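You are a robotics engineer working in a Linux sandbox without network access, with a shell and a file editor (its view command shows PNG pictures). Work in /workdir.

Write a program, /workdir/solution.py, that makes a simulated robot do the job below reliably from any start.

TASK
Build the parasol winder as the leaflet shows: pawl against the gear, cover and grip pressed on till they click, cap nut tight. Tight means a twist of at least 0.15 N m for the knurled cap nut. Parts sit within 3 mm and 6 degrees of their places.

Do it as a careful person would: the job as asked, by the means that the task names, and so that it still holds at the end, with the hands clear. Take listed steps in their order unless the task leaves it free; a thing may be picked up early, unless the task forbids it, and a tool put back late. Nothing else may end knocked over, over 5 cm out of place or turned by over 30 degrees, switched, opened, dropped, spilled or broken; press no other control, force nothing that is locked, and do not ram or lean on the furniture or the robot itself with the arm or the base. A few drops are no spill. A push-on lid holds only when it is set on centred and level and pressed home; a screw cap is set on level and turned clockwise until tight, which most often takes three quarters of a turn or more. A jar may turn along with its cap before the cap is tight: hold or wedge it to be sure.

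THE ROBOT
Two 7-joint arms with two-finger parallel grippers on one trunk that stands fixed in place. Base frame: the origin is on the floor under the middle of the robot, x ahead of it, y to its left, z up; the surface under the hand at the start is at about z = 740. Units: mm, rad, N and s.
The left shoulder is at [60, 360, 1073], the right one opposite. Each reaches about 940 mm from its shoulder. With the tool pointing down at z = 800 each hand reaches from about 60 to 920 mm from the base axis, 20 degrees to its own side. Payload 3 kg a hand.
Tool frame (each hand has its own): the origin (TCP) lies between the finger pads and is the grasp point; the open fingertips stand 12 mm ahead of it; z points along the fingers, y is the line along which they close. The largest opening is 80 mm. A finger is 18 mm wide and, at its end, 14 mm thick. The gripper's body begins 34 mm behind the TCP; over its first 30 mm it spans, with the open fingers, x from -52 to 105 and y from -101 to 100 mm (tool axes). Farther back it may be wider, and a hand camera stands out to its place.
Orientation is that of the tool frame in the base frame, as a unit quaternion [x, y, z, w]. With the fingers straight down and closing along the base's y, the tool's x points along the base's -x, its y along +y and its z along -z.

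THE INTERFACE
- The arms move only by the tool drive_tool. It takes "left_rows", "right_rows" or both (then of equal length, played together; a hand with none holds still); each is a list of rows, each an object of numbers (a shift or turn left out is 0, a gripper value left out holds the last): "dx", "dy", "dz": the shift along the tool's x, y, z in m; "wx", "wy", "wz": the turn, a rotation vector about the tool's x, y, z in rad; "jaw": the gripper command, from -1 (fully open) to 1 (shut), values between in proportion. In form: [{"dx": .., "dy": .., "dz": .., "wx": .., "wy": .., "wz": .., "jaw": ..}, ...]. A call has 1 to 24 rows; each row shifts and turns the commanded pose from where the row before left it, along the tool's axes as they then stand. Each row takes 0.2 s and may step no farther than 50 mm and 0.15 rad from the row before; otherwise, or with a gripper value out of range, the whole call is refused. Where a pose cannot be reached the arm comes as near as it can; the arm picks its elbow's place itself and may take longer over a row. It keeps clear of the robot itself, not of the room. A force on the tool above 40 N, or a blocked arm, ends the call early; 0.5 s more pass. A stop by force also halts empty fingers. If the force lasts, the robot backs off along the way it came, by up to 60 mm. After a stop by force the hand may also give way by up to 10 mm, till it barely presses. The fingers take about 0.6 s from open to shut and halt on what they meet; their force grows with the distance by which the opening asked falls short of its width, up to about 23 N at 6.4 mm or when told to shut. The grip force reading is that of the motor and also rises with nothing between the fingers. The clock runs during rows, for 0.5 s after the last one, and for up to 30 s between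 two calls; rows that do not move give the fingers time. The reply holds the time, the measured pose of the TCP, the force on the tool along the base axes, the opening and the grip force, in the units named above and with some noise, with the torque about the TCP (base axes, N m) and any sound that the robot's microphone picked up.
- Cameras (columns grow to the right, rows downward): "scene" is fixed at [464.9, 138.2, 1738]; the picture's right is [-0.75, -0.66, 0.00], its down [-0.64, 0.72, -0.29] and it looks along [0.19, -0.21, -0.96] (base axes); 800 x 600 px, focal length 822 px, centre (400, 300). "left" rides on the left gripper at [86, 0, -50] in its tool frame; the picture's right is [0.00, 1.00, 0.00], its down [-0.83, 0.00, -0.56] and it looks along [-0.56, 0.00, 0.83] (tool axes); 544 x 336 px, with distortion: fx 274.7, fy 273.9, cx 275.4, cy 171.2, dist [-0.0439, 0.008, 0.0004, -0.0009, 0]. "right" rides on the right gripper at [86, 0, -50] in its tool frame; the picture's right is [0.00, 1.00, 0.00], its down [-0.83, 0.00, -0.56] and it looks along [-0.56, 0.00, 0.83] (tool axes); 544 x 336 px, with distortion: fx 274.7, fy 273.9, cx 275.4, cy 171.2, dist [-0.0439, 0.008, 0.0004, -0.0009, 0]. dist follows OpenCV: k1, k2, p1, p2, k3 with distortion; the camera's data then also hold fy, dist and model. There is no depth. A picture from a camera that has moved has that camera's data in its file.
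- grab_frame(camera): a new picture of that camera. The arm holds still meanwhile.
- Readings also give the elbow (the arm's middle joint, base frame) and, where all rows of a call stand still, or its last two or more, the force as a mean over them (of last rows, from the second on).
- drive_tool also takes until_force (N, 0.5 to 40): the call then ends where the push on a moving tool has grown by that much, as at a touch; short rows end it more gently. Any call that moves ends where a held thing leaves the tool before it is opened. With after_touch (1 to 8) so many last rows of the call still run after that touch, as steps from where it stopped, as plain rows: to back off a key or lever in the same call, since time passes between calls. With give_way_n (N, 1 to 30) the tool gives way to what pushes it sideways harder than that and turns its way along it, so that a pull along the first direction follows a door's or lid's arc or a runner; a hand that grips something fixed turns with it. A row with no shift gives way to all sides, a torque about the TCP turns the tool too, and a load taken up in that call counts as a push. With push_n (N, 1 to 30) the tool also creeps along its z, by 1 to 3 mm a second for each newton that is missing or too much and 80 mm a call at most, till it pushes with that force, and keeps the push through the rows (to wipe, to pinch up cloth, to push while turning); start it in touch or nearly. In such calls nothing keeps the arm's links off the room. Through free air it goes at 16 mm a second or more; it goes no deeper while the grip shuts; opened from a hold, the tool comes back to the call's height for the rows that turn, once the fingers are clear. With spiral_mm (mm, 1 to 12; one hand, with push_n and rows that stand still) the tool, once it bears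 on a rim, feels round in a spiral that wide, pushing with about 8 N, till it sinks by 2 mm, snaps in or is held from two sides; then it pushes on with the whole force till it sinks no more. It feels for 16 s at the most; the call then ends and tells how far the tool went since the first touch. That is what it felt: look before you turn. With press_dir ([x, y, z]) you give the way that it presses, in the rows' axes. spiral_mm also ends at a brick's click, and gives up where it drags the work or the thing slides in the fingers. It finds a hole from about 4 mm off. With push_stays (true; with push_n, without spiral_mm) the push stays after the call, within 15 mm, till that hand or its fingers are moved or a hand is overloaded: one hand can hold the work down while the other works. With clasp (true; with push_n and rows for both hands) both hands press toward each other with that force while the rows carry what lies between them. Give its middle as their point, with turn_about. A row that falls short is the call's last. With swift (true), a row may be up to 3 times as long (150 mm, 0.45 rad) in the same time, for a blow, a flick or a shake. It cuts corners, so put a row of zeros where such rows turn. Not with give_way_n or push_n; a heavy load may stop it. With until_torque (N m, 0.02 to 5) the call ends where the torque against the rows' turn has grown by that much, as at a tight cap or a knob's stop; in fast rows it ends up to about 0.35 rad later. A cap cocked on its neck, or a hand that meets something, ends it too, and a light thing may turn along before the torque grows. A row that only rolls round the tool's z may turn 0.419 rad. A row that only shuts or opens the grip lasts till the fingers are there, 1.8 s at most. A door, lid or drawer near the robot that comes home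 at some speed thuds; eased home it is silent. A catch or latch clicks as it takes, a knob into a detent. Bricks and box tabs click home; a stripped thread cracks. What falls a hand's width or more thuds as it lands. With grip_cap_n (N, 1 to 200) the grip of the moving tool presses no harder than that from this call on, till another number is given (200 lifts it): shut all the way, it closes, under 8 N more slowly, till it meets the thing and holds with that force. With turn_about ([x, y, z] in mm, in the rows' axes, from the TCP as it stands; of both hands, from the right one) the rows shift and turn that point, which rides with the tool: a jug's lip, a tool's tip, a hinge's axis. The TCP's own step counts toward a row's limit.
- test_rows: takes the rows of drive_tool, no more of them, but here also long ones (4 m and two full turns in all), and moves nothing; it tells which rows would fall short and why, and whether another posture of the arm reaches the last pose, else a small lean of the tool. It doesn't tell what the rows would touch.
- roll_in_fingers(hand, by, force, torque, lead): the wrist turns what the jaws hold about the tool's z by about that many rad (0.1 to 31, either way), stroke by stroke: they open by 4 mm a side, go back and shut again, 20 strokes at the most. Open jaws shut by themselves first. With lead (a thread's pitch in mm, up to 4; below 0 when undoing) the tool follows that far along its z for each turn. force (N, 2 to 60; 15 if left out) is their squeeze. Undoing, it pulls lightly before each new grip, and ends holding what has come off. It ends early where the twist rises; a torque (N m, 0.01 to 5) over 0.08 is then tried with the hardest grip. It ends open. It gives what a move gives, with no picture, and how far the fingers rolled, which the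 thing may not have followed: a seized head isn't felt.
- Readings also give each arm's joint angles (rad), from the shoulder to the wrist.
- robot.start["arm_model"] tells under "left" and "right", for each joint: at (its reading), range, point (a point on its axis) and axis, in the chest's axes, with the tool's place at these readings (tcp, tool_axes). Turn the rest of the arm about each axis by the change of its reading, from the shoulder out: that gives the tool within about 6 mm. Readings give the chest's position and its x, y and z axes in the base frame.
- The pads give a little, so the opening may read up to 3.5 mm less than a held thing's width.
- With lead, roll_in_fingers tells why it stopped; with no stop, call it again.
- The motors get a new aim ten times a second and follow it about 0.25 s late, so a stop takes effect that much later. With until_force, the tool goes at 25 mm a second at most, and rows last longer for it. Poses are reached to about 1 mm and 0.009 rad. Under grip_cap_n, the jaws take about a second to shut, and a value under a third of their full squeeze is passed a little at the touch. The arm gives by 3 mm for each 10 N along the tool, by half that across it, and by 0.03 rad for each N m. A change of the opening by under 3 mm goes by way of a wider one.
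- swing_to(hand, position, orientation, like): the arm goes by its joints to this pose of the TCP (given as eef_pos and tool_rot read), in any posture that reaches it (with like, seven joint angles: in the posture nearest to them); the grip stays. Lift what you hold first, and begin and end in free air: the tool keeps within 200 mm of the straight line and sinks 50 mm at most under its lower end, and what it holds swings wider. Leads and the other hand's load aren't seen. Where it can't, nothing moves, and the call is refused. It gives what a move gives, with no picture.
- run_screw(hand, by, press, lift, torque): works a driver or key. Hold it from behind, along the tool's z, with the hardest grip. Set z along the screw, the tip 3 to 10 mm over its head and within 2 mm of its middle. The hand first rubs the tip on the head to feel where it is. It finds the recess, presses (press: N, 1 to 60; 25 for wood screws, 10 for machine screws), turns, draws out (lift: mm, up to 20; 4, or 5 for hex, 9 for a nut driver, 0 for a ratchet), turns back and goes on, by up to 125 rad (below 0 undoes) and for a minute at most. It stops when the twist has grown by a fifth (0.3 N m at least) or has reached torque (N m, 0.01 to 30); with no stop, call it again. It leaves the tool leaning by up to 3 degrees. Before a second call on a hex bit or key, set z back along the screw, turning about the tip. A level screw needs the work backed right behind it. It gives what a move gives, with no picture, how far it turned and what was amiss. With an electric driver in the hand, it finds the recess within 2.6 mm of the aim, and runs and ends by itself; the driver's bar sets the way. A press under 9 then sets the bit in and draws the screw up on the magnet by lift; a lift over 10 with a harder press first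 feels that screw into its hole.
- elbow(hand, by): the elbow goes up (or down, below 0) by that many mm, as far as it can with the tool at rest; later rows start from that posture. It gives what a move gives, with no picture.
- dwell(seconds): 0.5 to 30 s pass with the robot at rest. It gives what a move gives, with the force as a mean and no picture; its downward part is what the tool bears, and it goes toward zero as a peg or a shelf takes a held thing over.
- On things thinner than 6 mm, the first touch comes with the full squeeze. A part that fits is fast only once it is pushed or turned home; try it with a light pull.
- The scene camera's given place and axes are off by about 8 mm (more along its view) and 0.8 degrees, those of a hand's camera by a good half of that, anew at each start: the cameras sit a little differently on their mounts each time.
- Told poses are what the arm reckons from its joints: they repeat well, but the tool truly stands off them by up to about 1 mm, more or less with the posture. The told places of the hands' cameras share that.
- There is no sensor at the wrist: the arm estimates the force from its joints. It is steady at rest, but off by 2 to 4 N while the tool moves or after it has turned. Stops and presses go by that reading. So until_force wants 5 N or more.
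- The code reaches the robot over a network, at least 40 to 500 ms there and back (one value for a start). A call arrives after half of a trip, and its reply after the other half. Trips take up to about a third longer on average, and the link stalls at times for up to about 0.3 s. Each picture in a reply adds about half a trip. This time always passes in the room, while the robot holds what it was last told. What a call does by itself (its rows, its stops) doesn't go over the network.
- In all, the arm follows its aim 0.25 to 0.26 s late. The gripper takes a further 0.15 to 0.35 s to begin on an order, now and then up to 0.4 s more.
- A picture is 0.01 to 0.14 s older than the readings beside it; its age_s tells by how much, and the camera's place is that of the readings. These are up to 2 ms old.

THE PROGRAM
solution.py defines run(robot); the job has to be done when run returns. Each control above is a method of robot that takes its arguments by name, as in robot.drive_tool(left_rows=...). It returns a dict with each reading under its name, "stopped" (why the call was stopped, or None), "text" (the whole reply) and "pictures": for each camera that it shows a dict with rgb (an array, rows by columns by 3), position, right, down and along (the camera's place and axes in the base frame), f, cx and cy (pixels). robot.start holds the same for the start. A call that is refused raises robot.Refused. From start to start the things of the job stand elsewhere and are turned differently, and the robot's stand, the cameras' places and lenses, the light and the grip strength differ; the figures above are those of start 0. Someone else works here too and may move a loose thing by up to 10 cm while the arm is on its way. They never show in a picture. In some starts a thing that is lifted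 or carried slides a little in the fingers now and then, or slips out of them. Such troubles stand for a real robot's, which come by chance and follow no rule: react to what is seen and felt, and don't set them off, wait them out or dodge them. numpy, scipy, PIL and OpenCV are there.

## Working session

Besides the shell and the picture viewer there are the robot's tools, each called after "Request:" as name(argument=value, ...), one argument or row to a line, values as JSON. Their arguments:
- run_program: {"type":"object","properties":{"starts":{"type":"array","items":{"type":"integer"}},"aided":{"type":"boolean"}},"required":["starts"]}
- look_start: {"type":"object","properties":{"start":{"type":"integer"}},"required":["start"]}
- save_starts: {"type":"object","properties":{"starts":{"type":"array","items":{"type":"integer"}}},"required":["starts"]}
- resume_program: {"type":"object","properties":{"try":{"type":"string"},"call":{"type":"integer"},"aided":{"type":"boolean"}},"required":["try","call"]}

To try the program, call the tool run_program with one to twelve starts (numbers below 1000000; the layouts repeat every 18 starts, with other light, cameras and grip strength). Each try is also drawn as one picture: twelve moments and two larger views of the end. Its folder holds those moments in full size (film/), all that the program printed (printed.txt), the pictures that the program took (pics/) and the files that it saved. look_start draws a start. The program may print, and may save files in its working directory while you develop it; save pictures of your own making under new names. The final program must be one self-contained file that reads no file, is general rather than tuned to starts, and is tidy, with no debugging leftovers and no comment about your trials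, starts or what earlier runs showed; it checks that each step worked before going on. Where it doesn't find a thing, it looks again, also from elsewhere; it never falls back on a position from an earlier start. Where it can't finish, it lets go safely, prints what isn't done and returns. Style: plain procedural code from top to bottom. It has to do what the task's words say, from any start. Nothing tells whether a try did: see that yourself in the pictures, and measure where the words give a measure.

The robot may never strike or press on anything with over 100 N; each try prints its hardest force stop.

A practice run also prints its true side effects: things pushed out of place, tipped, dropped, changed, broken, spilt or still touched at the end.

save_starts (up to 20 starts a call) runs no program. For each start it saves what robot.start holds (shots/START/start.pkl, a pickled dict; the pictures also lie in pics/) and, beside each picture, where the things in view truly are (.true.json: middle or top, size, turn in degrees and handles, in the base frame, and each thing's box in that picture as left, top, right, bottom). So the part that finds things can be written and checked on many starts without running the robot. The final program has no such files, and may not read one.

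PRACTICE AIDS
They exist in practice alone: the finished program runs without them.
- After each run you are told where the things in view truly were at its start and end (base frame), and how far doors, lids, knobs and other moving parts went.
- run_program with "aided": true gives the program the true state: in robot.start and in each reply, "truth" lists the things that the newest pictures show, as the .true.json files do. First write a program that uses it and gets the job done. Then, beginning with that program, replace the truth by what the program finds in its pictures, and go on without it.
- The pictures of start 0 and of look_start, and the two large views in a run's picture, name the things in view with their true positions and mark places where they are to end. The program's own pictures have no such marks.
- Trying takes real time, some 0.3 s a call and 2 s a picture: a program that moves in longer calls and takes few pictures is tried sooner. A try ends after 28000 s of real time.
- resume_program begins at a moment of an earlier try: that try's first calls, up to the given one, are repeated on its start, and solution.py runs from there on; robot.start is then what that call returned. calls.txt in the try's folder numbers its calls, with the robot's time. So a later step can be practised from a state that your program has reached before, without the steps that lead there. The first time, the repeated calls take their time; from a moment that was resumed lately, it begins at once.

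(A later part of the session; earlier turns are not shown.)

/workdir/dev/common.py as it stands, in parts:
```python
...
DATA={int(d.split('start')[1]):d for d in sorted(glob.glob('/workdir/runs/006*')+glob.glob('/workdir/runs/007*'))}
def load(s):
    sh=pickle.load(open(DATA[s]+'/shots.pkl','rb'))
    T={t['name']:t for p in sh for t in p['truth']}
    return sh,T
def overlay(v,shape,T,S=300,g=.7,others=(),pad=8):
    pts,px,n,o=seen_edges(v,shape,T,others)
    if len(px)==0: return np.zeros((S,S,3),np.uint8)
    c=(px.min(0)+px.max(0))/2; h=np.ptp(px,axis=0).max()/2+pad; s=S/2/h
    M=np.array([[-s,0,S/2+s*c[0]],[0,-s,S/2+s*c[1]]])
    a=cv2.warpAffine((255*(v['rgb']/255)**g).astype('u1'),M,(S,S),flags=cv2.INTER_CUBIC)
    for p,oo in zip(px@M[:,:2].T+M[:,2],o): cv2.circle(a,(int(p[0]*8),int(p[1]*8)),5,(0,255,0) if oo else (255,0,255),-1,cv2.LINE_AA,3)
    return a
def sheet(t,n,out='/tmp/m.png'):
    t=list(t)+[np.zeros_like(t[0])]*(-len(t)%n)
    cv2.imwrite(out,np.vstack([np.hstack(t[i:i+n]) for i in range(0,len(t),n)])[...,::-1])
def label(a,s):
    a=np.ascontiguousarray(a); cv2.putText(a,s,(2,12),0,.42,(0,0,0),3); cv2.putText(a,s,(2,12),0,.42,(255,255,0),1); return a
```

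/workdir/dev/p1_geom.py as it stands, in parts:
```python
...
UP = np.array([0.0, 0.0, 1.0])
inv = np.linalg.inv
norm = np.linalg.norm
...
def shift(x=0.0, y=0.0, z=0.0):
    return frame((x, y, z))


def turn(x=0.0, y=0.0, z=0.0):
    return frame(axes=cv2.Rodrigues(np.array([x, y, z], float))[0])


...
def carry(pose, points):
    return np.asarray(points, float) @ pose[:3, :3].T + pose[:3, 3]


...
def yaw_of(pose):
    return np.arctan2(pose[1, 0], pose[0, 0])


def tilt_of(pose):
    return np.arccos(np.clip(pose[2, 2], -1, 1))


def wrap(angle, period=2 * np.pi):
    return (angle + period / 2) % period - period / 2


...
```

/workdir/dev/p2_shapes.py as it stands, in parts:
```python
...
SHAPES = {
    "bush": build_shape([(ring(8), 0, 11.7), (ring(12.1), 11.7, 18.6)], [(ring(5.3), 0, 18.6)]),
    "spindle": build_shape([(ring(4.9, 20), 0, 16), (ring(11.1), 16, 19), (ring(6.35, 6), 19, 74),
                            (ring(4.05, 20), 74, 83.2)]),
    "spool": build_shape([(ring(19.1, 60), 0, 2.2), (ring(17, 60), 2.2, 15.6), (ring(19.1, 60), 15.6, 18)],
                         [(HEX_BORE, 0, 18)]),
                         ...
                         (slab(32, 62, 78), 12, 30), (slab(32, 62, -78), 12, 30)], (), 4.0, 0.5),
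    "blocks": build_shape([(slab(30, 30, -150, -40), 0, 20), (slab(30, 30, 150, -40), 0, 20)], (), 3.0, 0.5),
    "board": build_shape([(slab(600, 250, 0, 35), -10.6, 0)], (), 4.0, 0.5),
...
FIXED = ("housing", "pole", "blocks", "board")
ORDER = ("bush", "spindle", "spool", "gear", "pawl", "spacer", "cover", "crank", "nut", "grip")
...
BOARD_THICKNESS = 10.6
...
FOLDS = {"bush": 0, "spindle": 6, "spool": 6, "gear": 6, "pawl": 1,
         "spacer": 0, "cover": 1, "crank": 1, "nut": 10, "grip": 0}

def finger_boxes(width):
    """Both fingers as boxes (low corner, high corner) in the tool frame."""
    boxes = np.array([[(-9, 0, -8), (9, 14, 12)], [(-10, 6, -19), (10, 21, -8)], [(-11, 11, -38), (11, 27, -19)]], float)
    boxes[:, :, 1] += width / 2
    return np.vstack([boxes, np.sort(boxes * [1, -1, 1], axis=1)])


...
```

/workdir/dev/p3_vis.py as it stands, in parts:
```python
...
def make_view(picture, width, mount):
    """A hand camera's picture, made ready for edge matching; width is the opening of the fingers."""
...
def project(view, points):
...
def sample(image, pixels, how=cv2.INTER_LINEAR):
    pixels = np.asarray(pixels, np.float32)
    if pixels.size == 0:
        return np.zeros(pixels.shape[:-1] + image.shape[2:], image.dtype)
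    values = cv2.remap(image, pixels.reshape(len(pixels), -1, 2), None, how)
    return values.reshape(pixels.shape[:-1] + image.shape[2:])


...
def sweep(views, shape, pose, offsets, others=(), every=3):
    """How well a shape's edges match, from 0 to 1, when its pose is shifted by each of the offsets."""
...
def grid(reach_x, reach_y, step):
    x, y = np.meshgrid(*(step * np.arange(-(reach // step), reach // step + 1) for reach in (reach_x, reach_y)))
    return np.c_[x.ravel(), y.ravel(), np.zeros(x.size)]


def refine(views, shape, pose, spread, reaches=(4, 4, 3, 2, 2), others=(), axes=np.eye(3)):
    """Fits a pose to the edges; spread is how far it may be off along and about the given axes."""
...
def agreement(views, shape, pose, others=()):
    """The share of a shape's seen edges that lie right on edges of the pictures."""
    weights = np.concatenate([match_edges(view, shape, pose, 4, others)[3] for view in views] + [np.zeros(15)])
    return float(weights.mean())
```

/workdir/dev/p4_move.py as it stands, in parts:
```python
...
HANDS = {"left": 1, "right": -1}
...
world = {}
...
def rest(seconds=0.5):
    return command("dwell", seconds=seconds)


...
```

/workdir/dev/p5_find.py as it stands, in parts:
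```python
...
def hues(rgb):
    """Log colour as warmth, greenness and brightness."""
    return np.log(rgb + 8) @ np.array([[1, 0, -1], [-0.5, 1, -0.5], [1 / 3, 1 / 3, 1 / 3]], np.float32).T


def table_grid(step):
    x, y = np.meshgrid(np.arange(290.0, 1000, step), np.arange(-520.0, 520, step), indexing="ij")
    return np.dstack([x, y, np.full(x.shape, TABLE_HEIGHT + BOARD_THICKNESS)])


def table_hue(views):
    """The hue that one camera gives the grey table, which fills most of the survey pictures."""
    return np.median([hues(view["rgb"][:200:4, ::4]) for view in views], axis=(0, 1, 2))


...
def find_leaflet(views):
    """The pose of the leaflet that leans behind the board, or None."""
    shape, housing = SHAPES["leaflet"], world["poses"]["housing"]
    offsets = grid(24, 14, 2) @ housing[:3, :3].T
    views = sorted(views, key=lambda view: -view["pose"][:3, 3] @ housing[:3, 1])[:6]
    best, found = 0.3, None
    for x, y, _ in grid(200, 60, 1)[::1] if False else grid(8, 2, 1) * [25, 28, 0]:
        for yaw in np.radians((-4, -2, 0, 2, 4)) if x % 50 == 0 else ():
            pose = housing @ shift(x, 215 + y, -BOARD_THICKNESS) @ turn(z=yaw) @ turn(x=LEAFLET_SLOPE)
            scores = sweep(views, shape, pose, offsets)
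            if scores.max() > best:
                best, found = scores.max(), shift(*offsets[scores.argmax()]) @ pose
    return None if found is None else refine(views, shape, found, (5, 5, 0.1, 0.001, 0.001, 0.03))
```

View /workdir/start0/pics/000_scene.png

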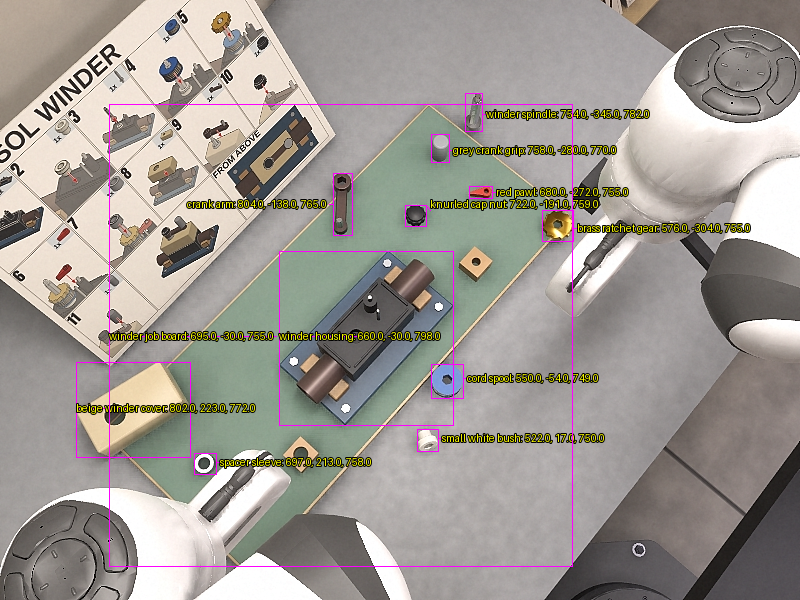

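```bash
cd /workdir; export OMP_NUM_THREADS=1 OPENBLAS_NUM_THREADS=1; cat > /tmp/a.py <<'E'
exec(open('dev/common.py').read())
t=[]
for s in DATA:
    sh,T=load(s)
    views=[dict(make_view(p,p['w'],np.eye(4)),hand=p['hand']) for p in sh if p['tag']=='survey']
    world['grey']={h:table_hue([v for v in views if v['hand']==h]) for h in HANDS}
    cells = table_grid(3)
    green, seen = np.zeros(cells.shape[:2]), np.zeros(cells.shape[:2])
    for view in views:
        greenness = hues(cv2.blur(view["rgb"], (3, 3)))[..., 1] - world["grey"][view["hand"]][1]
        pixels = project(view, cells)
        free = sample(view["free"], pixels, cv2.INTER_NEAREST) * (pixels[..., 1] < 225)
        green += free * (sample(greenness, pixels) > 0.09)
        seen += free
    print(s,world['grey'],len(views))
    a=(255*green/(seen+.1)).astype('u1'); a=np.dstack([a,a,np.where(seen>0,a,90)]).astype('u1')[::-1,::-1]
    t.append(label(a,str(s)))
sheet(t,4)
E
python3 /tmp/a.py
```

```text
0 {'left': array([-0.02,  0.02,  5.01], dtype=float32), 'right': array([ 0.15, -0.01,  4.99], dtype=float32)} 16
2 {'left': array([0.07, 0.  , 4.84], dtype=float32), 'right': array([ 0.11, -0.01,  5.  ], dtype=float32)} 16
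5 {'left': array([-0.02,  0.02,  5.08], dtype=float32), 'right': array([-0.05,  0.01,  4.95], dtype=float32)} 16
1 {'left': array([ 0.  , -0.01,  4.79], dtype=float32), 'right': array([ 0.02, -0.  ,  4.98], dtype=float32)} 16
13 {'left': array([0.06, 0.  , 4.87], dtype=float32), 'right': array([-0.03, -0.01,  4.77], dtype=float32)} 16
16 {'left': array([-0.02, -0.01,  4.77], dtype=float32), 'right': array([-0.03, -0.01,  4.89], dtype=float32)} 16
17 {'left': array([0.1 , 0.03, 4.78], dtype=float32), 'right': array([0.06, 0.01, 4.85], dtype=float32)} 16
3 {'left': array([0.14, 0.01, 4.8 ], dtype=float32), 'right': array([0.01, 0.03, 4.86], dtype=float32)} 16
4 {'left': array([ 0.01, -0.01,  5.  ], dtype=float32), 'right': array([-0.04, -0.01,  4.93], dtype=float32)} 16
6 {'left': array([0.01, 0.01, 4.86], dtype=float32), 'right': array([0.03, 0.01, 4.92], dtype=float32)} 16
8 {'left': array([0.08, 0.01, 5.01], dtype=float32), 'right': array([ 0.17, -0.01,  4.93], dtype=float32)} 16
9 {'left': array([-0.  , -0.01,  4.96], dtype=float32), 'right': array([-0.06,  0.  ,  5.  ], dtype=float32)} 16
```

View /tmp/m.png

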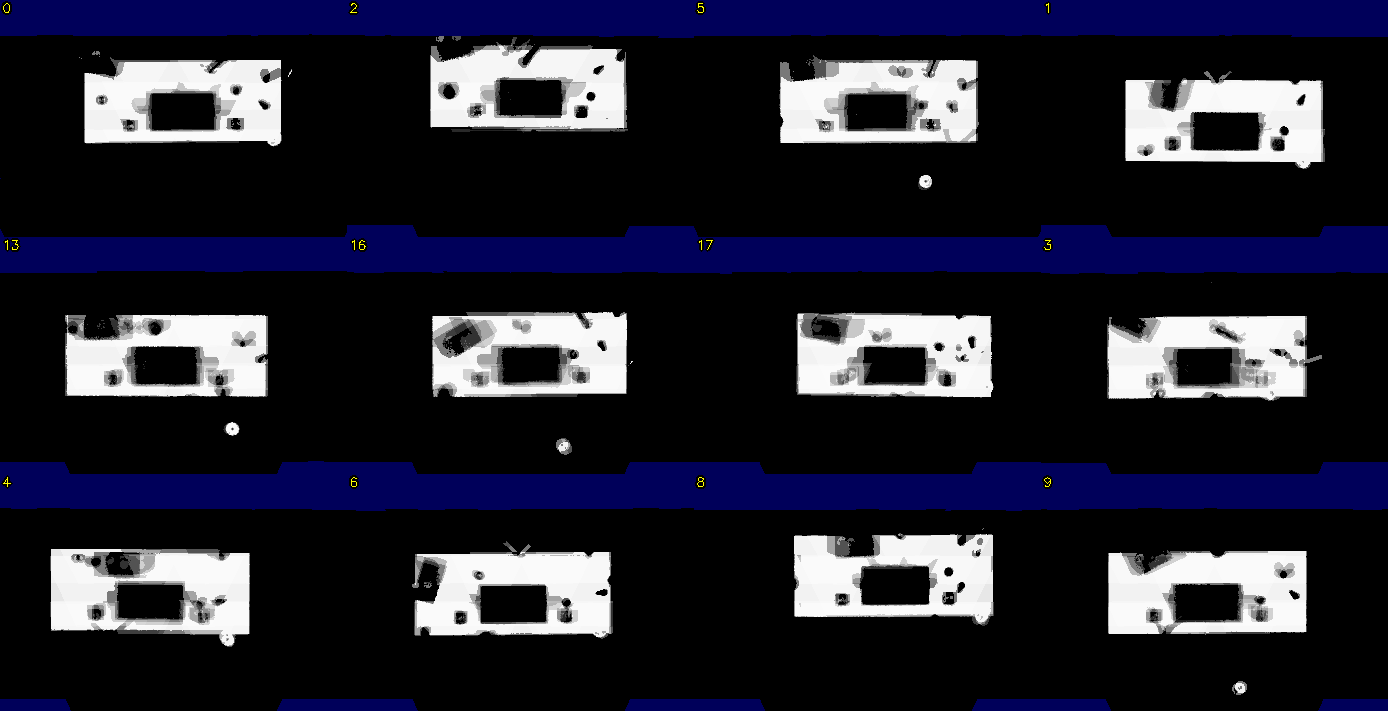

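```bash
cd /workdir; export OMP_NUM_THREADS=1 OPENBLAS_NUM_THREADS=1; python3 - <<'E'
s=open('dev/p5_find.py').read()
s=s.replace('''        greenness = hues(cv2.blur(view["rgb"], (3, 3)))[..., 1] - world["grey"][view["hand"]][1]
        pixels = project(view, cells)
''','''        pixels = project(view, cells)
        hue = hues(sample(cv2.blur(view["rgb"], (3, 3)), pixels)) - world["grey"][view["hand"]]
''').replace('''green += free * (sample(greenness, pixels) > 0.09)''','''green += free * (hue[..., 1] > 0.09) * (abs(hue[..., 0]) < 0.35)''')
s=s.replace('''    for x, y, _ in grid(200, 60, 1)[::1] if False else grid(8, 2, 1) * [25, 28, 0]:
        for yaw in np.radians((-4, -2, 0, 2, 4)) if x % 50 == 0 else ():
''','''    for x, y, _ in grid(4, 2, 1) * [50, 28, 0]:
        for yaw in np.radians((-4, -2, 0, 2, 4)):
''')
open('dev/p5_find.py','w').write(s)
E
time python3 dev/t1.py
```

```text
0 rough [0.  0.5 0. ] -90.0 | [-0.95  0.5   0.81] -90.15 0.45 [-0.2  1.  -4.4] | [-1.12  1.36  1.43] -89.73 0.37 [-1.3 -2.6 -3.7] | [  -3. -102. -132.] 0.2 12 3
2 rough [-6.5  5.   0. ] -90.0 | [-0.5  -0.04  0.66] -89.87 0.4 [0.5 2.5 2.8] | [-1.47  1.16  0.89] -89.98 0.42 [-4.9  8.  -6.8] | [   7.  -91. -132.] -0.0 10 2
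5 rough [ 0. -7.  0.] -90.0 | [-0.43  0.05  0.9 ] -90.09 0.42 [ 3.8  4.  -2.9] | [-0.13  0.23  1.88] -89.76 0.4 [-2.8 -3.   4.3] | [  -0. -101. -131.] 0.2 13 2
1 rough [-1.   0.5  0. ] -90.0 | [-0.47 -0.58 -0.11] -89.6 0.42 [1.2 3.9 3.5] | [-0.98 -0.58  1.32] -89.94 0.42 [-1.3  8.3 -7.1] | [  -0.  -94. -132.] -0.3 10 2
13 rough [-2.5  0.   0. ] -90.0 | [-0.31  0.64  0.82] -89.85 0.35 [-1.7 -0.4  4.3] | [0.68 1.38 1.06] -89.81 0.44 [1.2 1.5 7.3] | [  -1. -100. -132.] 0.1 10 3
16 rough [2. 2. 0.] -90.0 | [-0.52  1.05  0.38] -89.8 0.35 [1.7 0.4 3.2] | [-0.05  1.25  1.19] -90.13 0.4 [-4.2 -2.9 -4.2] | [  -2. -101. -132.] -0.5 11 3
17 rough [ 0.5 -2.   0. ] -90.0 | [-0.96 -0.21  0.01] -89.95 0.46 [ 4.7 -4.1  1.9] | [-0.94  0.57  1.18] -90.02 0.36 [-1.5 -1.6 -2.7] | [   0. -100. -132.] 0.2 10 2
3 rough [-5.67 -1.71  0.  ] -89.3 | [-0.47  0.66 -0.  ] -89.65 0.41 [1.3 5.9 6.3] | [-0.48  1.31  0.74] -90.01 0.42 [ 0.2  0.4 10.3] | [  -1.  -92. -132.] 0.9 10 2
4 rough [ 0.5 -2.   0. ] -90.0 | [ 0.62  0.7  -0.08] -89.75 0.38 [ 0.8 -3.9 -2.5] | [ 1.09 -0.03  1.32] -90.08 0.41 [3.9 3.4 3.9] | [  -2.  -93. -132.] -0.1 10 2
6 rough [8.  1.5 0. ] -90.0 | [ 0.41 -0.34  0.37] -89.74 0.38 [-2.2  5.3 -5.2] | [ 0.68 -1.76  1.26] -90.31 0.38 [-6.8  0.6 -9.7] | [   1.  -92. -132.] 0.8 10 2
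8 rough [0. 1. 0.] -90.0 | [-0.24 -0.57  0.93] -89.92 0.44 [-0.2  1.8  1. ] | [-0.82 -0.57  1.55] -89.97 0.38 [  2.5  -1.3 -13.7] | [   1. -102. -131.] -0.3 10 2
9 rough [-2.5  0.   0. ] -90.0 | [0.47 1.14 0.07] -89.69 0.39 [-1.8  1.5 -1.3] | [ 1.15 -0.32  1.1 ] -90.37 0.38 [ 1.6  0.9 -4.3] | [   0.  -92. -132.] -0.3 10 2
real	2m33.323s
user	2m2.563s
sys	0m30.701s
```

View /tmp/m.png

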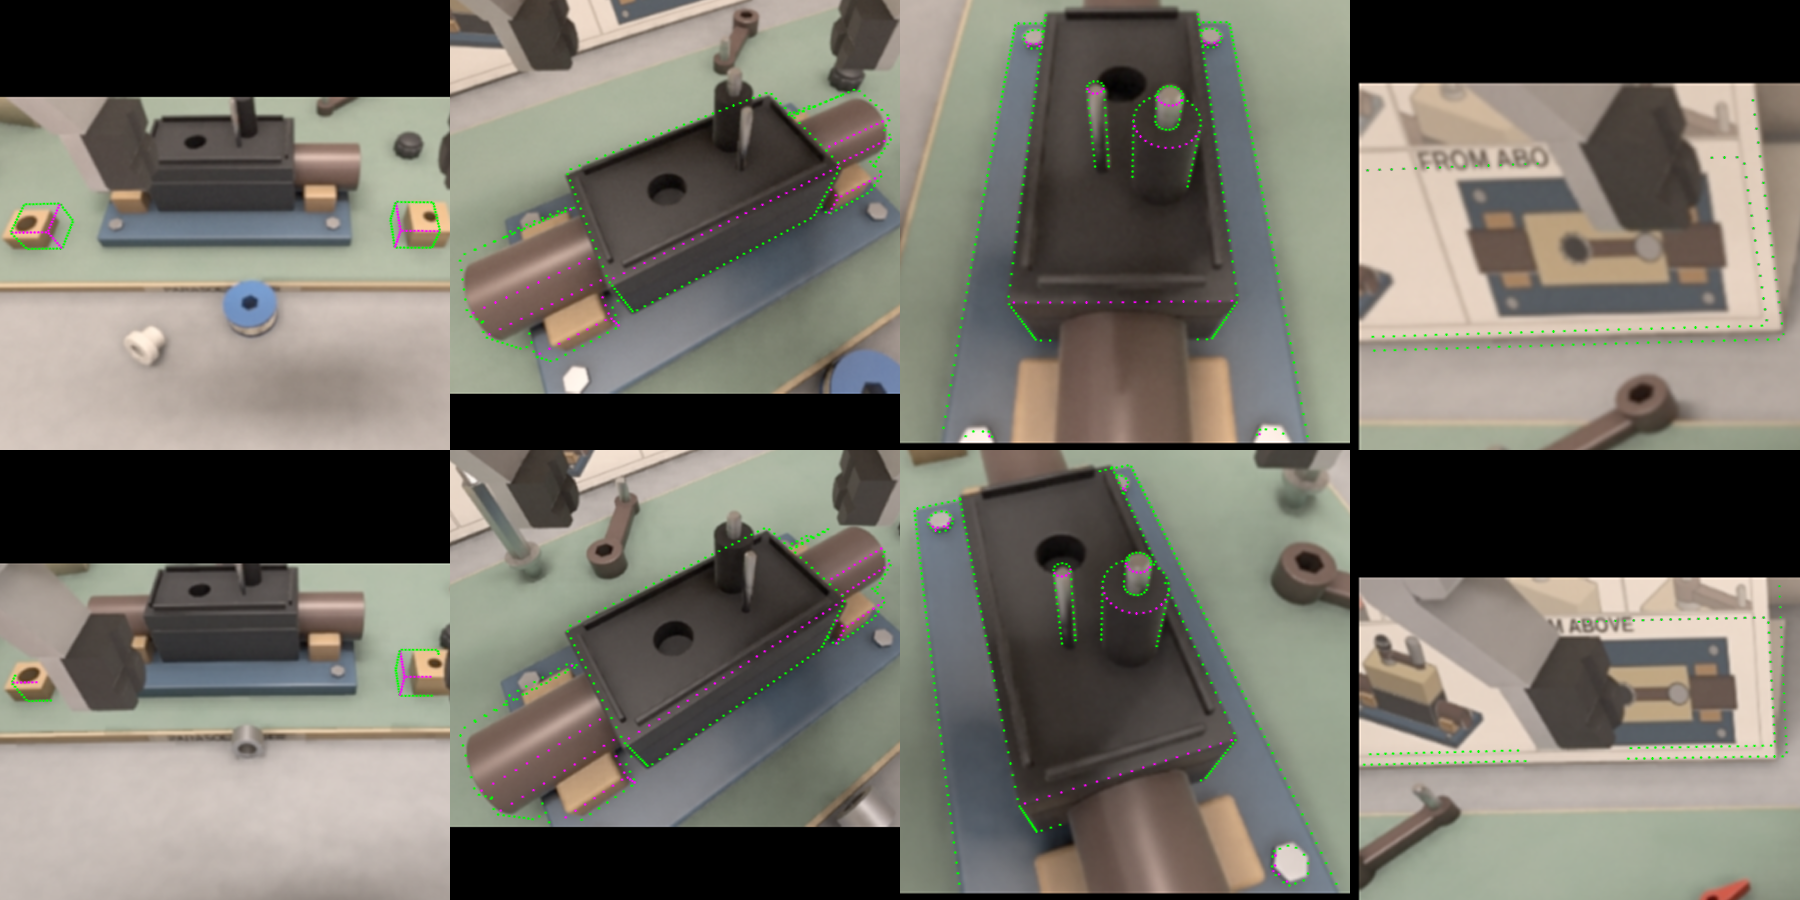

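```bash
cd /workdir; export OMP_NUM_THREADS=1 OPENBLAS_NUM_THREADS=1; 
sed -i 's/slab(30, 30, -150, -40)/slab(30, 30, -160, -40)/; s/slab(30, 30, 150, -40)/slab(30, 30, 160, -40)/' dev/p2_shapes.py
cat >> dev/p5_find.py <<'E'


def beyond_board(points):
    """How far points lie outside the board's two pairs of edges; below 0 within."""
    return abs(carry(inv(world["poses"]["board"]), points)[..., :2] - (0, 35)) - (300, 125)


def ground(points):
    return world["poses"]["board"][2, 3] - BOARD_THICKNESS * (beyond_board(points).max(-1) > 0)


def set_down(name, axes, place, height):
    """A part's pose with these axes, its middle over the place and its lowest point at the height."""
    x, y, _ = place - carry(axes, SHAPES[name]["middle"])
    return shift(x, y, height - carry(axes, SHAPES[name]["corners"])[:, 2].min()) @ axes


def rest_poses(name, place, reach):
    """The ways in which a part can rest near a place: upright, toppled, or leaning on the board's edge."""
    board, corners = world["poses"]["board"], SHAPES[name]["corners"]
    extent = np.ptp(corners[:, 0])
    upright = [turn(z=yaw) for yaw in np.arange(0, 2 * np.pi / (FOLDS[name] or 360), 7 / extent)]
    toppled = [turn(z=yaw) @ turn(x=tilt) for tilt in TOPPLED[name] for yaw in
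               np.arange(0, 2 * np.pi / (1 if tilt < 3 else FOLDS[name] or 360), 9 / SHAPES[name]["span"])]
    beyond, poses = beyond_board(place), []
    if beyond.max() < reach:
        poses += [set_down(name, axes, place, board[2, 3]) for axes in upright + toppled]
    if beyond.max() > -reach:
        for axis in np.flatnonzero(abs(beyond) < reach + extent / 2):
            outward = board[:3, axis] * np.sign(carry(inv(board), place)[axis])
            toppled += [turn(*(lean * np.cross(UP, outward))) @ axes for axes in upright
                        for lean in np.arcsin(BOARD_THICKNESS / extent * np.array([1.05, 1.4, 1.8]))]
        poses += [set_down(name, axes, place, board[2, 3] - BOARD_THICKNESS) for axes in upright + toppled]
    return poses


def things_but(name, place, reach=160):
    """Shape and pose of the known things that may hide a place."""
    return [(SHAPES[other], pose) for other, pose in world["poses"].items()
            if other not in (name, "board", "leaflet")
            and norm(carry(pose, SHAPES[other]["corners"]) - place, axis=1).min() < reach]


def search(views, name, place, reach):
    """The pose near a place in which a part matches the views best, and how well."""
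    shape, offsets, others = SHAPES[name], grid(reach, reach, 1.0), things_but(name, place, 60)
    tried = []
    for pose in rest_poses(name, place, reach):
        scores = sweep(views, shape, pose, offsets)
        tried.append((scores.max(), shift(*offsets[scores.argmax()]) @ pose))
    tried.sort(key=lambda entry: -entry[0])
    fits = []
    for _, pose in tried[:5] + [entry for entry in tried[5:] if tilt_of(entry[1]) < 0.01][:3]:
        slack = 0.003 if tilt_of(pose) < 0.01 else 0.1
        pose = refine(views, shape, pose, (3, 3, 1, slack, slack, 0.2), (5, 4, 4, 3, 3, 2), others)
        fits.append((agreement(views, shape, pose, others) - 0.3 * slack, pose))
    return max(fits, key=lambda entry: entry[0])
E
python3 - <<'E'
s=open('dev/p2_shapes.py').read()
s=s.replace('''

def finger_boxes''','''# The turns about its own x in which a toppled part comes to rest.
TOPPLED = {"bush": (1.23, np.pi), "spindle": (1.67,), "spool": (1.57,), "gear": (np.pi,), "pawl": (),
           "spacer": (1.57,), "cover": (), "crank": (), "nut": (1.57,), "grip": (1.57,)}


def finger_boxes''',1)
open('dev/p2_shapes.py','w').write(s)
E
cat >> dev/common.py <<'E'
NAMES={'bush':'small white bush','spindle':'winder spindle','spool':'cord spool','gear':'brass ratchet gear','pawl':'red pawl','spacer':'spacer sleeve','cover':'beige winder cover','crank':'crank arm','nut':'knurled cap nut','grip':'grey crank grip'}
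E
cat > dev/t2.py <<'E'
exec(open('dev/common.py').read())
C=pickle.load(open('dev/calib.pkl','rb')); t=[]; out={}
for s in [int(a) for a in sys.argv[2:]] or DATA:
    sh,T=load(s); M,H,L=C[s]; out[s]={}
    world['poses']={n:H for n in FIXED}
    for n in ORDER:
        tr=T.get(NAMES[n])
        vs=[make_view(p,p['w'],M[p['hand']]) for p in sh if p['tag']==NAMES[n]]
        if not vs: continue
        t0=time.time()
        q,P=search(vs,n,np.array(tr['centre'])+[3,-2,0],8); out[s][n]=P
        c=carry(P,SHAPES[n]['middle'])
        print(s,n,round(q,2),c-tr['centre'],'z',round(P[2,3]-ground(c),1),'tilt',round(np.degrees(tilt_of(P))),tr.get('tilt'),'dyaw',round(np.degrees(wrap(yaw_of(P)-np.radians(tr['yaw']),2*np.pi/(FOLDS[n] or 360))),1),round(time.time()-t0,1),flush=True)
        t.append(label(overlay(vs[0],SHAPES[n],P,180),f'{s} {n} {q:.2f}'))
sheet(t,10,f'/tmp/m{sys.argv[1]}.png'); pickle.dump(out,open(f'dev/parts{sys.argv[1]}.pkl','wb'))
E
python3 dev/t2.py A 0 5 1 13 16 17 > /tmp/A.txt 2>&1 & python3 dev/t2.py B 2 3 4 6 8 9 > /tmp/B.txt 2>&1; wait; cat /tmp/A.txt /tmp/B.txt | sort -k2,2 -s
```

```text
0 bush 0.62 [-1.2   0.19  0.64] z 6.2 tilt 71 71 dyaw -0.4 0.3
5 bush 0.67 [-0.08  0.17  1.36] z -0.4 tilt 0 0 dyaw 0.3 0.4
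1 bush 0.7 [-1.07 -0.62 -0.37] z -1.6 tilt 0 0 dyaw -0.2 0.4
13 bush 0.6 [-0.53  0.65  1.07] z 0.1 tilt 0 0 dyaw 0.0 0.4
16 bush 0.68 [-0.16  1.44  0.75] z -0.3 tilt 0 0 dyaw -0.1 0.4
17 bush 0.62 [-1.17  0.6   0.94] z -0.1 tilt 0 0 dyaw 0.2 0.4
2 bush 0.67 [-0.84 -0.12  0.7 ] z -0.5 tilt 0 0 dyaw 0.1 0.3
3 bush 0.66 [-0.74  0.77 -0.  ] z -1.0 tilt 0 0 dyaw -0.1 0.4
4 bush 0.64 [0.08 0.85 0.34] z -0.9 tilt 0 0 dyaw 0.2 0.4
6 bush 0.6 [ 0.07 -0.61  0.6 ] z -0.6 tilt 0 0 dyaw 0.1 0.6
8 bush 0.7 [-0.79 -0.53  0.87] z -1.0 tilt 0 0 dyaw -0.1 0.8
9 bush 0.64 [-0.07  1.09  0.03] z -1.4 tilt 0 0 dyaw -0.1 0.5
0 cover 0.55 [-1.15  0.76  0.37] z -1.0 tilt 0 0 dyaw 0.0 0.6
5 cover 0.51 [-0.86 -0.04  1.04] z -0.8 tilt 0 0 dyaw -0.1 0.9
1 cover 0.42 [-1.36 -0.42 -0.25] z -1.5 tilt 0 0 dyaw 0.3 1.2
13 cover 0.46 [-0.28  0.72  0.83] z -0.1 tilt 0 0 dyaw 0.0 1.0
16 cover 0.51 [-0.98  1.26  0.59] z -0.5 tilt 0 0 dyaw -0.3 0.9
17 cover 0.53 [-1.24 -0.21 -0.15] z -1.2 tilt 0 0 dyaw -0.2 0.9
2 cover 0.48 [-0.22 -0.15  0.13] z -0.6 tilt 0 0 dyaw 0.2 0.8
3 cover 0.55 [-0.67  0.68 -0.27] z -0.9 tilt 0 0 dyaw -0.0 0.6
4 cover 0.38 [ 0.31  0.55 -0.18] z -1.5 tilt 0 0 dyaw -0.4 0.9
6 cover 0.51 [-0.25 -0.31  0.29] z -0.8 tilt 0 0 dyaw 0.4 1.1
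8 cover 0.53 [-0.44 -0.38  0.52] z -1.0 tilt 0 0 dyaw 0.3 1.0
9 cover 0.51 [-0.04  1.3   0.22] z -0.7 tilt 0 0 dyaw 0.2 1.1
0 crank 0.56 [-1.08  1.14  0.31] z -0.3 tilt 0 0 dyaw -0.1 0.7
5 crank 0.49 [-0.43  0.38  0.7 ] z -0.3 tilt 0 0 dyaw 0.4 0.9
1 crank 0.5 [-1.98 -0.32  0.09] z 9.5 tilt 8 8 dyaw -0.4 2.5
13 crank 0.51 [1.03 1.02 0.3 ] z 9.3 tilt 9 9 dyaw 0.3 2.3
16 crank 0.56 [-0.1   0.71 -0.  ] z -0.3 tilt 0 0 dyaw 0.2 1.1
17 crank 0.42 [-1.74  0.25 -0.21] z 9.1 tilt 13 13 dyaw 0.2 2.2
2 crank 0.61 [-1.69  0.83 -0.74] z -0.9 tilt 0 0 dyaw 0.4 0.7
3 crank 0.53 [-1.02  1.21 -0.38] z -0.3 tilt 0 0 dyaw -0.2 0.6
4 crank 0.53 [ 0.49 -0.3  -0.33] z -1.2 tilt 0 0 dyaw -0.4 1.9
6 crank 0.41 [ 0.4  -0.95 -0.27] z 10.4 tilt 21 23 dyaw -1.0 2.5
8 crank 0.53 [-1.16 -0.58  0.19] z -1.0 tilt 0 0 dyaw -0.1 3.4
9 crank 0.59 [ 0.83 -0.3  -0.23] z -0.9 tilt 0 0 dyaw -0.5 2.6
0 gear 0.51 [-0.58  1.3  -0.12] z -1.1 tilt 0 0 dyaw 0.5 0.4
5 gear 0.57 [ 0.52 -0.1   0.39] z -1.5 tilt 0 0 dyaw 0.8 0.6
1 gear 0.47 [-1.27 -0.63  0.96] z 0.0 tilt 0 0 dyaw 0.1 0.9
13 gear 0.59 [ 1.47  1.68 -0.28] z -1.3 tilt 0 0 dyaw 0.2 0.6
16 gear 0.57 [-0.21  1.4  -0.34] z -1.5 tilt 0 0 dyaw 0.6 0.6
17 gear 0.49 [-0.6   0.61 -0.36] z -1.1 tilt 0 0 dyaw -0.1 0.5
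2 gear 0.57 [-1.19  1.09  0.15] z -0.3 tilt 0 0 dyaw 0.3 0.5
3 gear 0.53 [-0.4   1.31  0.16] z -0.2 tilt 0 0 dyaw 0.0 0.5
4 gear 0.56 [1.13 0.   0.67] z 6.6 tilt 22 21 dyaw 0.0 0.5
6 gear 0.52 [ 0.63 -1.57 -0.12] z -1.0 tilt 0 0 dyaw 0.1 0.6
8 gear 0.56 [-0.77 -0.43  0.23] z 9.3 tilt 32 33 dyaw 9.3 0.6
9 gear 0.55 [ 0.91 -0.59  0.35] z -0.7 tilt 0 0 dyaw -0.6 0.7
0 grip 0.43 [-1.25  0.9  -0.39] z -1.2 tilt 0 0 dyaw -0.4 0.4
5 grip 0.41 [-0.38 -0.05  0.03] z -1.2 tilt 0 0 dyaw -0.4 0.4
1 grip 0.37 [-1.65 -1.02 -0.01] z -0.7 tilt 0 0 dyaw 0.4 0.7
13 grip 0.43 [ 0.43  1.48 -0.4 ] z -0.9 tilt 0 0 dyaw -0.2 0.5
16 grip 0.44 [-0.55  1.29 -0.76] z -1.3 tilt 0 0 dyaw 0.4 0.5
17 grip 0.41 [-1.48  0.39 -0.7 ] z -1.3 tilt 0 0 dyaw 0.1 0.6
2 grip 0.43 [-1.48  0.97 -1.02] z -1.3 tilt 0 0 dyaw -0.1 0.3
3 grip 0.43 [-0.49  1.39 -1.37] z -1.5 tilt 0 0 dyaw -0.2 0.5
4 grip 0.45 [ 0.69 -0.41  0.13] z -0.6 tilt 0 0 dyaw 0.2 0.4
6 grip 0.47 [ 0.28 -1.56 -1.11] z -1.8 tilt 0 0 dyaw -0.0 0.6
8 grip 0.38 [-1.13 -0.65 -0.41] z -1.4 tilt 0 0 dyaw -0.5 0.5
9 grip 0.43 [ 0.99 -0.13 -1.06] z -1.6 tilt 0 0 dyaw -0.5 0.4
0 nut 0.56 [-1.29  1.22  0.06] z 0.1 tilt 0 0 dyaw 0.9 0.3
5 nut 0.58 [-0.02  0.16  0.12] z -0.3 tilt 0 0 dyaw 0.7 0.5
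1 nut 0.55 [-1.01 -0.51 -0.03] z 0.2 tilt 0 0 dyaw 0.3 0.6
13 nut 0.53 [0.78 1.36 0.07] z 0.5 tilt 0 0 dyaw -0.1 0.5
16 nut 0.57 [-0.35  1.2  -0.01] z 0.3 tilt 0 0 dyaw -0.9 0.6
17 nut 0.52 [-0.95  0.35 -0.49] z -0.2 tilt 0 0 dyaw 0.8 0.6
2 nut 0.6 [-1.16  1.24 -0.73] z -0.1 tilt 0 0 dyaw 0.6 0.3
3 nut 0.56 [-0.54  1.37 -0.53] z 0.2 tilt 0 0 dyaw 0.3 0.4
4 nut 0.56 [ 1.21  0.13 -0.45] z -0.3 tilt 0 0 dyaw 0.4 0.5
6 nut 0.56 [ 0.55 -1.67 -0.52] z -0.3 tilt 0 0 dyaw 0.7 0.7
8 nut 0.57 [-0.83 -0.55 -0.24] z -0.3 tilt 0 0 dyaw 0.3 0.5
9 nut 0.57 [ 1.29 -0.13 -1.14] z -0.7 tilt 0 0 dyaw -0.2 0.6
0 pawl 0.69 [-0.99  1.1   1.  ] z -0.4 tilt 0 0 dyaw -0.1 0.3
5 pawl 0.67 [-0.31 -0.38  1.55] z -0.3 tilt 0 0 dyaw 0.4 0.6
1 pawl 0.67 [-1.58 -1.26  1.93] z 0.7 tilt 0 0 dyaw 0.7 0.5
13 pawl 0.68 [0.81 1.62 1.19] z 0.2 tilt 0 0 dyaw 1.6 0.5
16 pawl 0.68 [0.2  1.78 0.56] z -0.6 tilt 0 0 dyaw -0.3 0.5
17 pawl 0.6 [-1.02  0.27  1.72] z 0.6 tilt 0 0 dyaw -0.1 0.4
2 pawl 0.72 [-0.51  1.1   0.19] z -0.7 tilt 0 0 dyaw -0.1 0.4
3 pawl 0.7 [-0.78  1.48  0.56] z -0.1 tilt 0 0 dyaw -0.3 0.3
4 pawl 0.71 [ 1.43 -0.19  0.35] z -0.9 tilt 0 0 dyaw 0.2 0.4
6 pawl 0.69 [ 0.18 -2.03  0.65] z -0.6 tilt 0 0 dyaw -0.2 0.5
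8 pawl 0.69 [-0.85 -1.17  1.56] z 0.1 tilt 0 0 dyaw -0.5 0.4
9 pawl 0.71 [ 1.11 -0.59  0.97] z -0.1 tilt 0 0 dyaw -0.4 0.5
0 spacer 0.62 [-1.3   0.65  0.12] z -0.7 tilt 0 0 dyaw 0.1 0.2
5 spacer 0.41 [-0.3   0.39  0.43] z 10.8 tilt 92 90 dyaw 0.0 0.4
1 spacer 0.62 [-0.93 -0.79 -0.78] z -1.9 tilt 0 0 dyaw -0.3 0.5
13 spacer 0.44 [0.2  0.07 0.09] z 5.4 tilt 34 34 dyaw -0.3 0.5
16 spacer 0.55 [-0.94  1.42 -0.08] z -1.1 tilt 0 0 dyaw -0.5 0.4
17 spacer 0.6 [-1.38 -0.37 -0.72] z 4.5 tilt 35 35 dyaw -0.3 0.4
2 spacer 0.48 [-1.01  1.05 -0.29] z 10.0 tilt 92 90 dyaw 0.4 0.5
3 spacer 0.59 [-0.63  0.76 -0.06] z -0.2 tilt 0 0 dyaw 0.3 0.3
4 spacer 0.56 [ 0.39  0.59 -1.14] z -1.9 tilt 0 0 dyaw 0.2 0.3
6 spacer 0.61 [ 0.45 -0.11 -0.95] z -1.6 tilt 0 0 dyaw -0.4 0.6
8 spacer 0.6 [-0.87 -0.59  0.6 ] z -0.3 tilt 0 0 dyaw -0.5 0.4
9 spacer 0.59 [0.29 1.49 0.05] z 5.4 tilt 35 34 dyaw -0.1 0.5
0 spindle 0.49 [-1.05  1.45  1.38] z 0.3 tilt 0 0 dyaw 0.6 0.5
5 spindle 0.55 [-0.22  0.21  1.7 ] z 0.2 tilt 0 0 dyaw 0.9 0.7
1 spindle 0.44 [-0.72 -0.53  0.81] z 0.3 tilt 0 0 dyaw -0.2 0.8
13 spindle 0.39 [-0.25  0.56  1.27] z 1.0 tilt 0 0 dyaw 1.1 0.7
16 spindle 0.48 [-0.06  1.48  0.54] z -0.3 tilt 0 0 dyaw -1.0 0.8
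17 spindle 0.38 [-0.93  0.69  0.75] z 0.4 tilt 0 0 dyaw 0.3 0.6
2 spindle 0.52 [-0.54  0.05  0.69] z 0.6 tilt 0 0 dyaw 0.2 0.5
3 spindle 0.52 [-0.49  1.15  0.83] z 0.9 tilt 0 0 dyaw 0.5 0.5
4 spindle 0.45 [0.5  0.56 0.17] z -0.7 tilt 0 0 dyaw 1.9 0.9
6 spindle 0.42 [ 0.3  -0.19  0.51] z 0.0 tilt 0 0 dyaw -0.4 0.6
8 spindle 0.4 [-0.72 -0.5   1.24] z 0.5 tilt 0 0 dyaw -0.1 0.8
9 spindle 0.48 [0.36 1.   0.13] z -0.2 tilt 0 0 dyaw 1.2 1.7
0 spool 0.52 [-1.38  1.2   1.28] z -0.1 tilt 0 0 dyaw -1.6 0.5
5 spool 0.51 [ 0.25 -0.42 -0.25] z 6.9 tilt 27 28 dyaw -2.1 1.1
1 spool 0.57 [-1.   -0.4  -0.33] z -1.6 tilt 0 0 dyaw 0.6 0.8
13 spool 0.47 [-0.54  0.77  0.78] z 0.1 tilt 0 0 dyaw 0.7 0.7
16 spool 0.43 [-0.77  1.31  0.35] z -0.4 tilt 0 0 dyaw -0.7 0.8
17 spool 0.52 [-1.04  0.34 -0.33] z -1.5 tilt 0 0 dyaw -3.5 0.7
2 spool 0.52 [-0.92  0.18  0.79] z 0.3 tilt 0 0 dyaw 3.0 0.5
3 spool 0.56 [-1.31  1.09  0.77] z 9.0 tilt 27 28 dyaw 3.7 0.8
4 spool 0.48 [ 0.06  0.88 -0.08] z -1.4 tilt 0 0 dyaw -6.9 0.5
6 spool 0.53 [-0.1  -0.53  1.18] z 7.7 tilt 24 24 dyaw -3.6 1.0
8 spool 0.52 [ 0.61 -0.78 -0.52] z 7.1 tilt 29 29 dyaw -2.7 0.8
9 spool 0.52 [ 0.87 -0.06  0.91] z 0.2 tilt 0 0 dyaw 3.4 1.3
```

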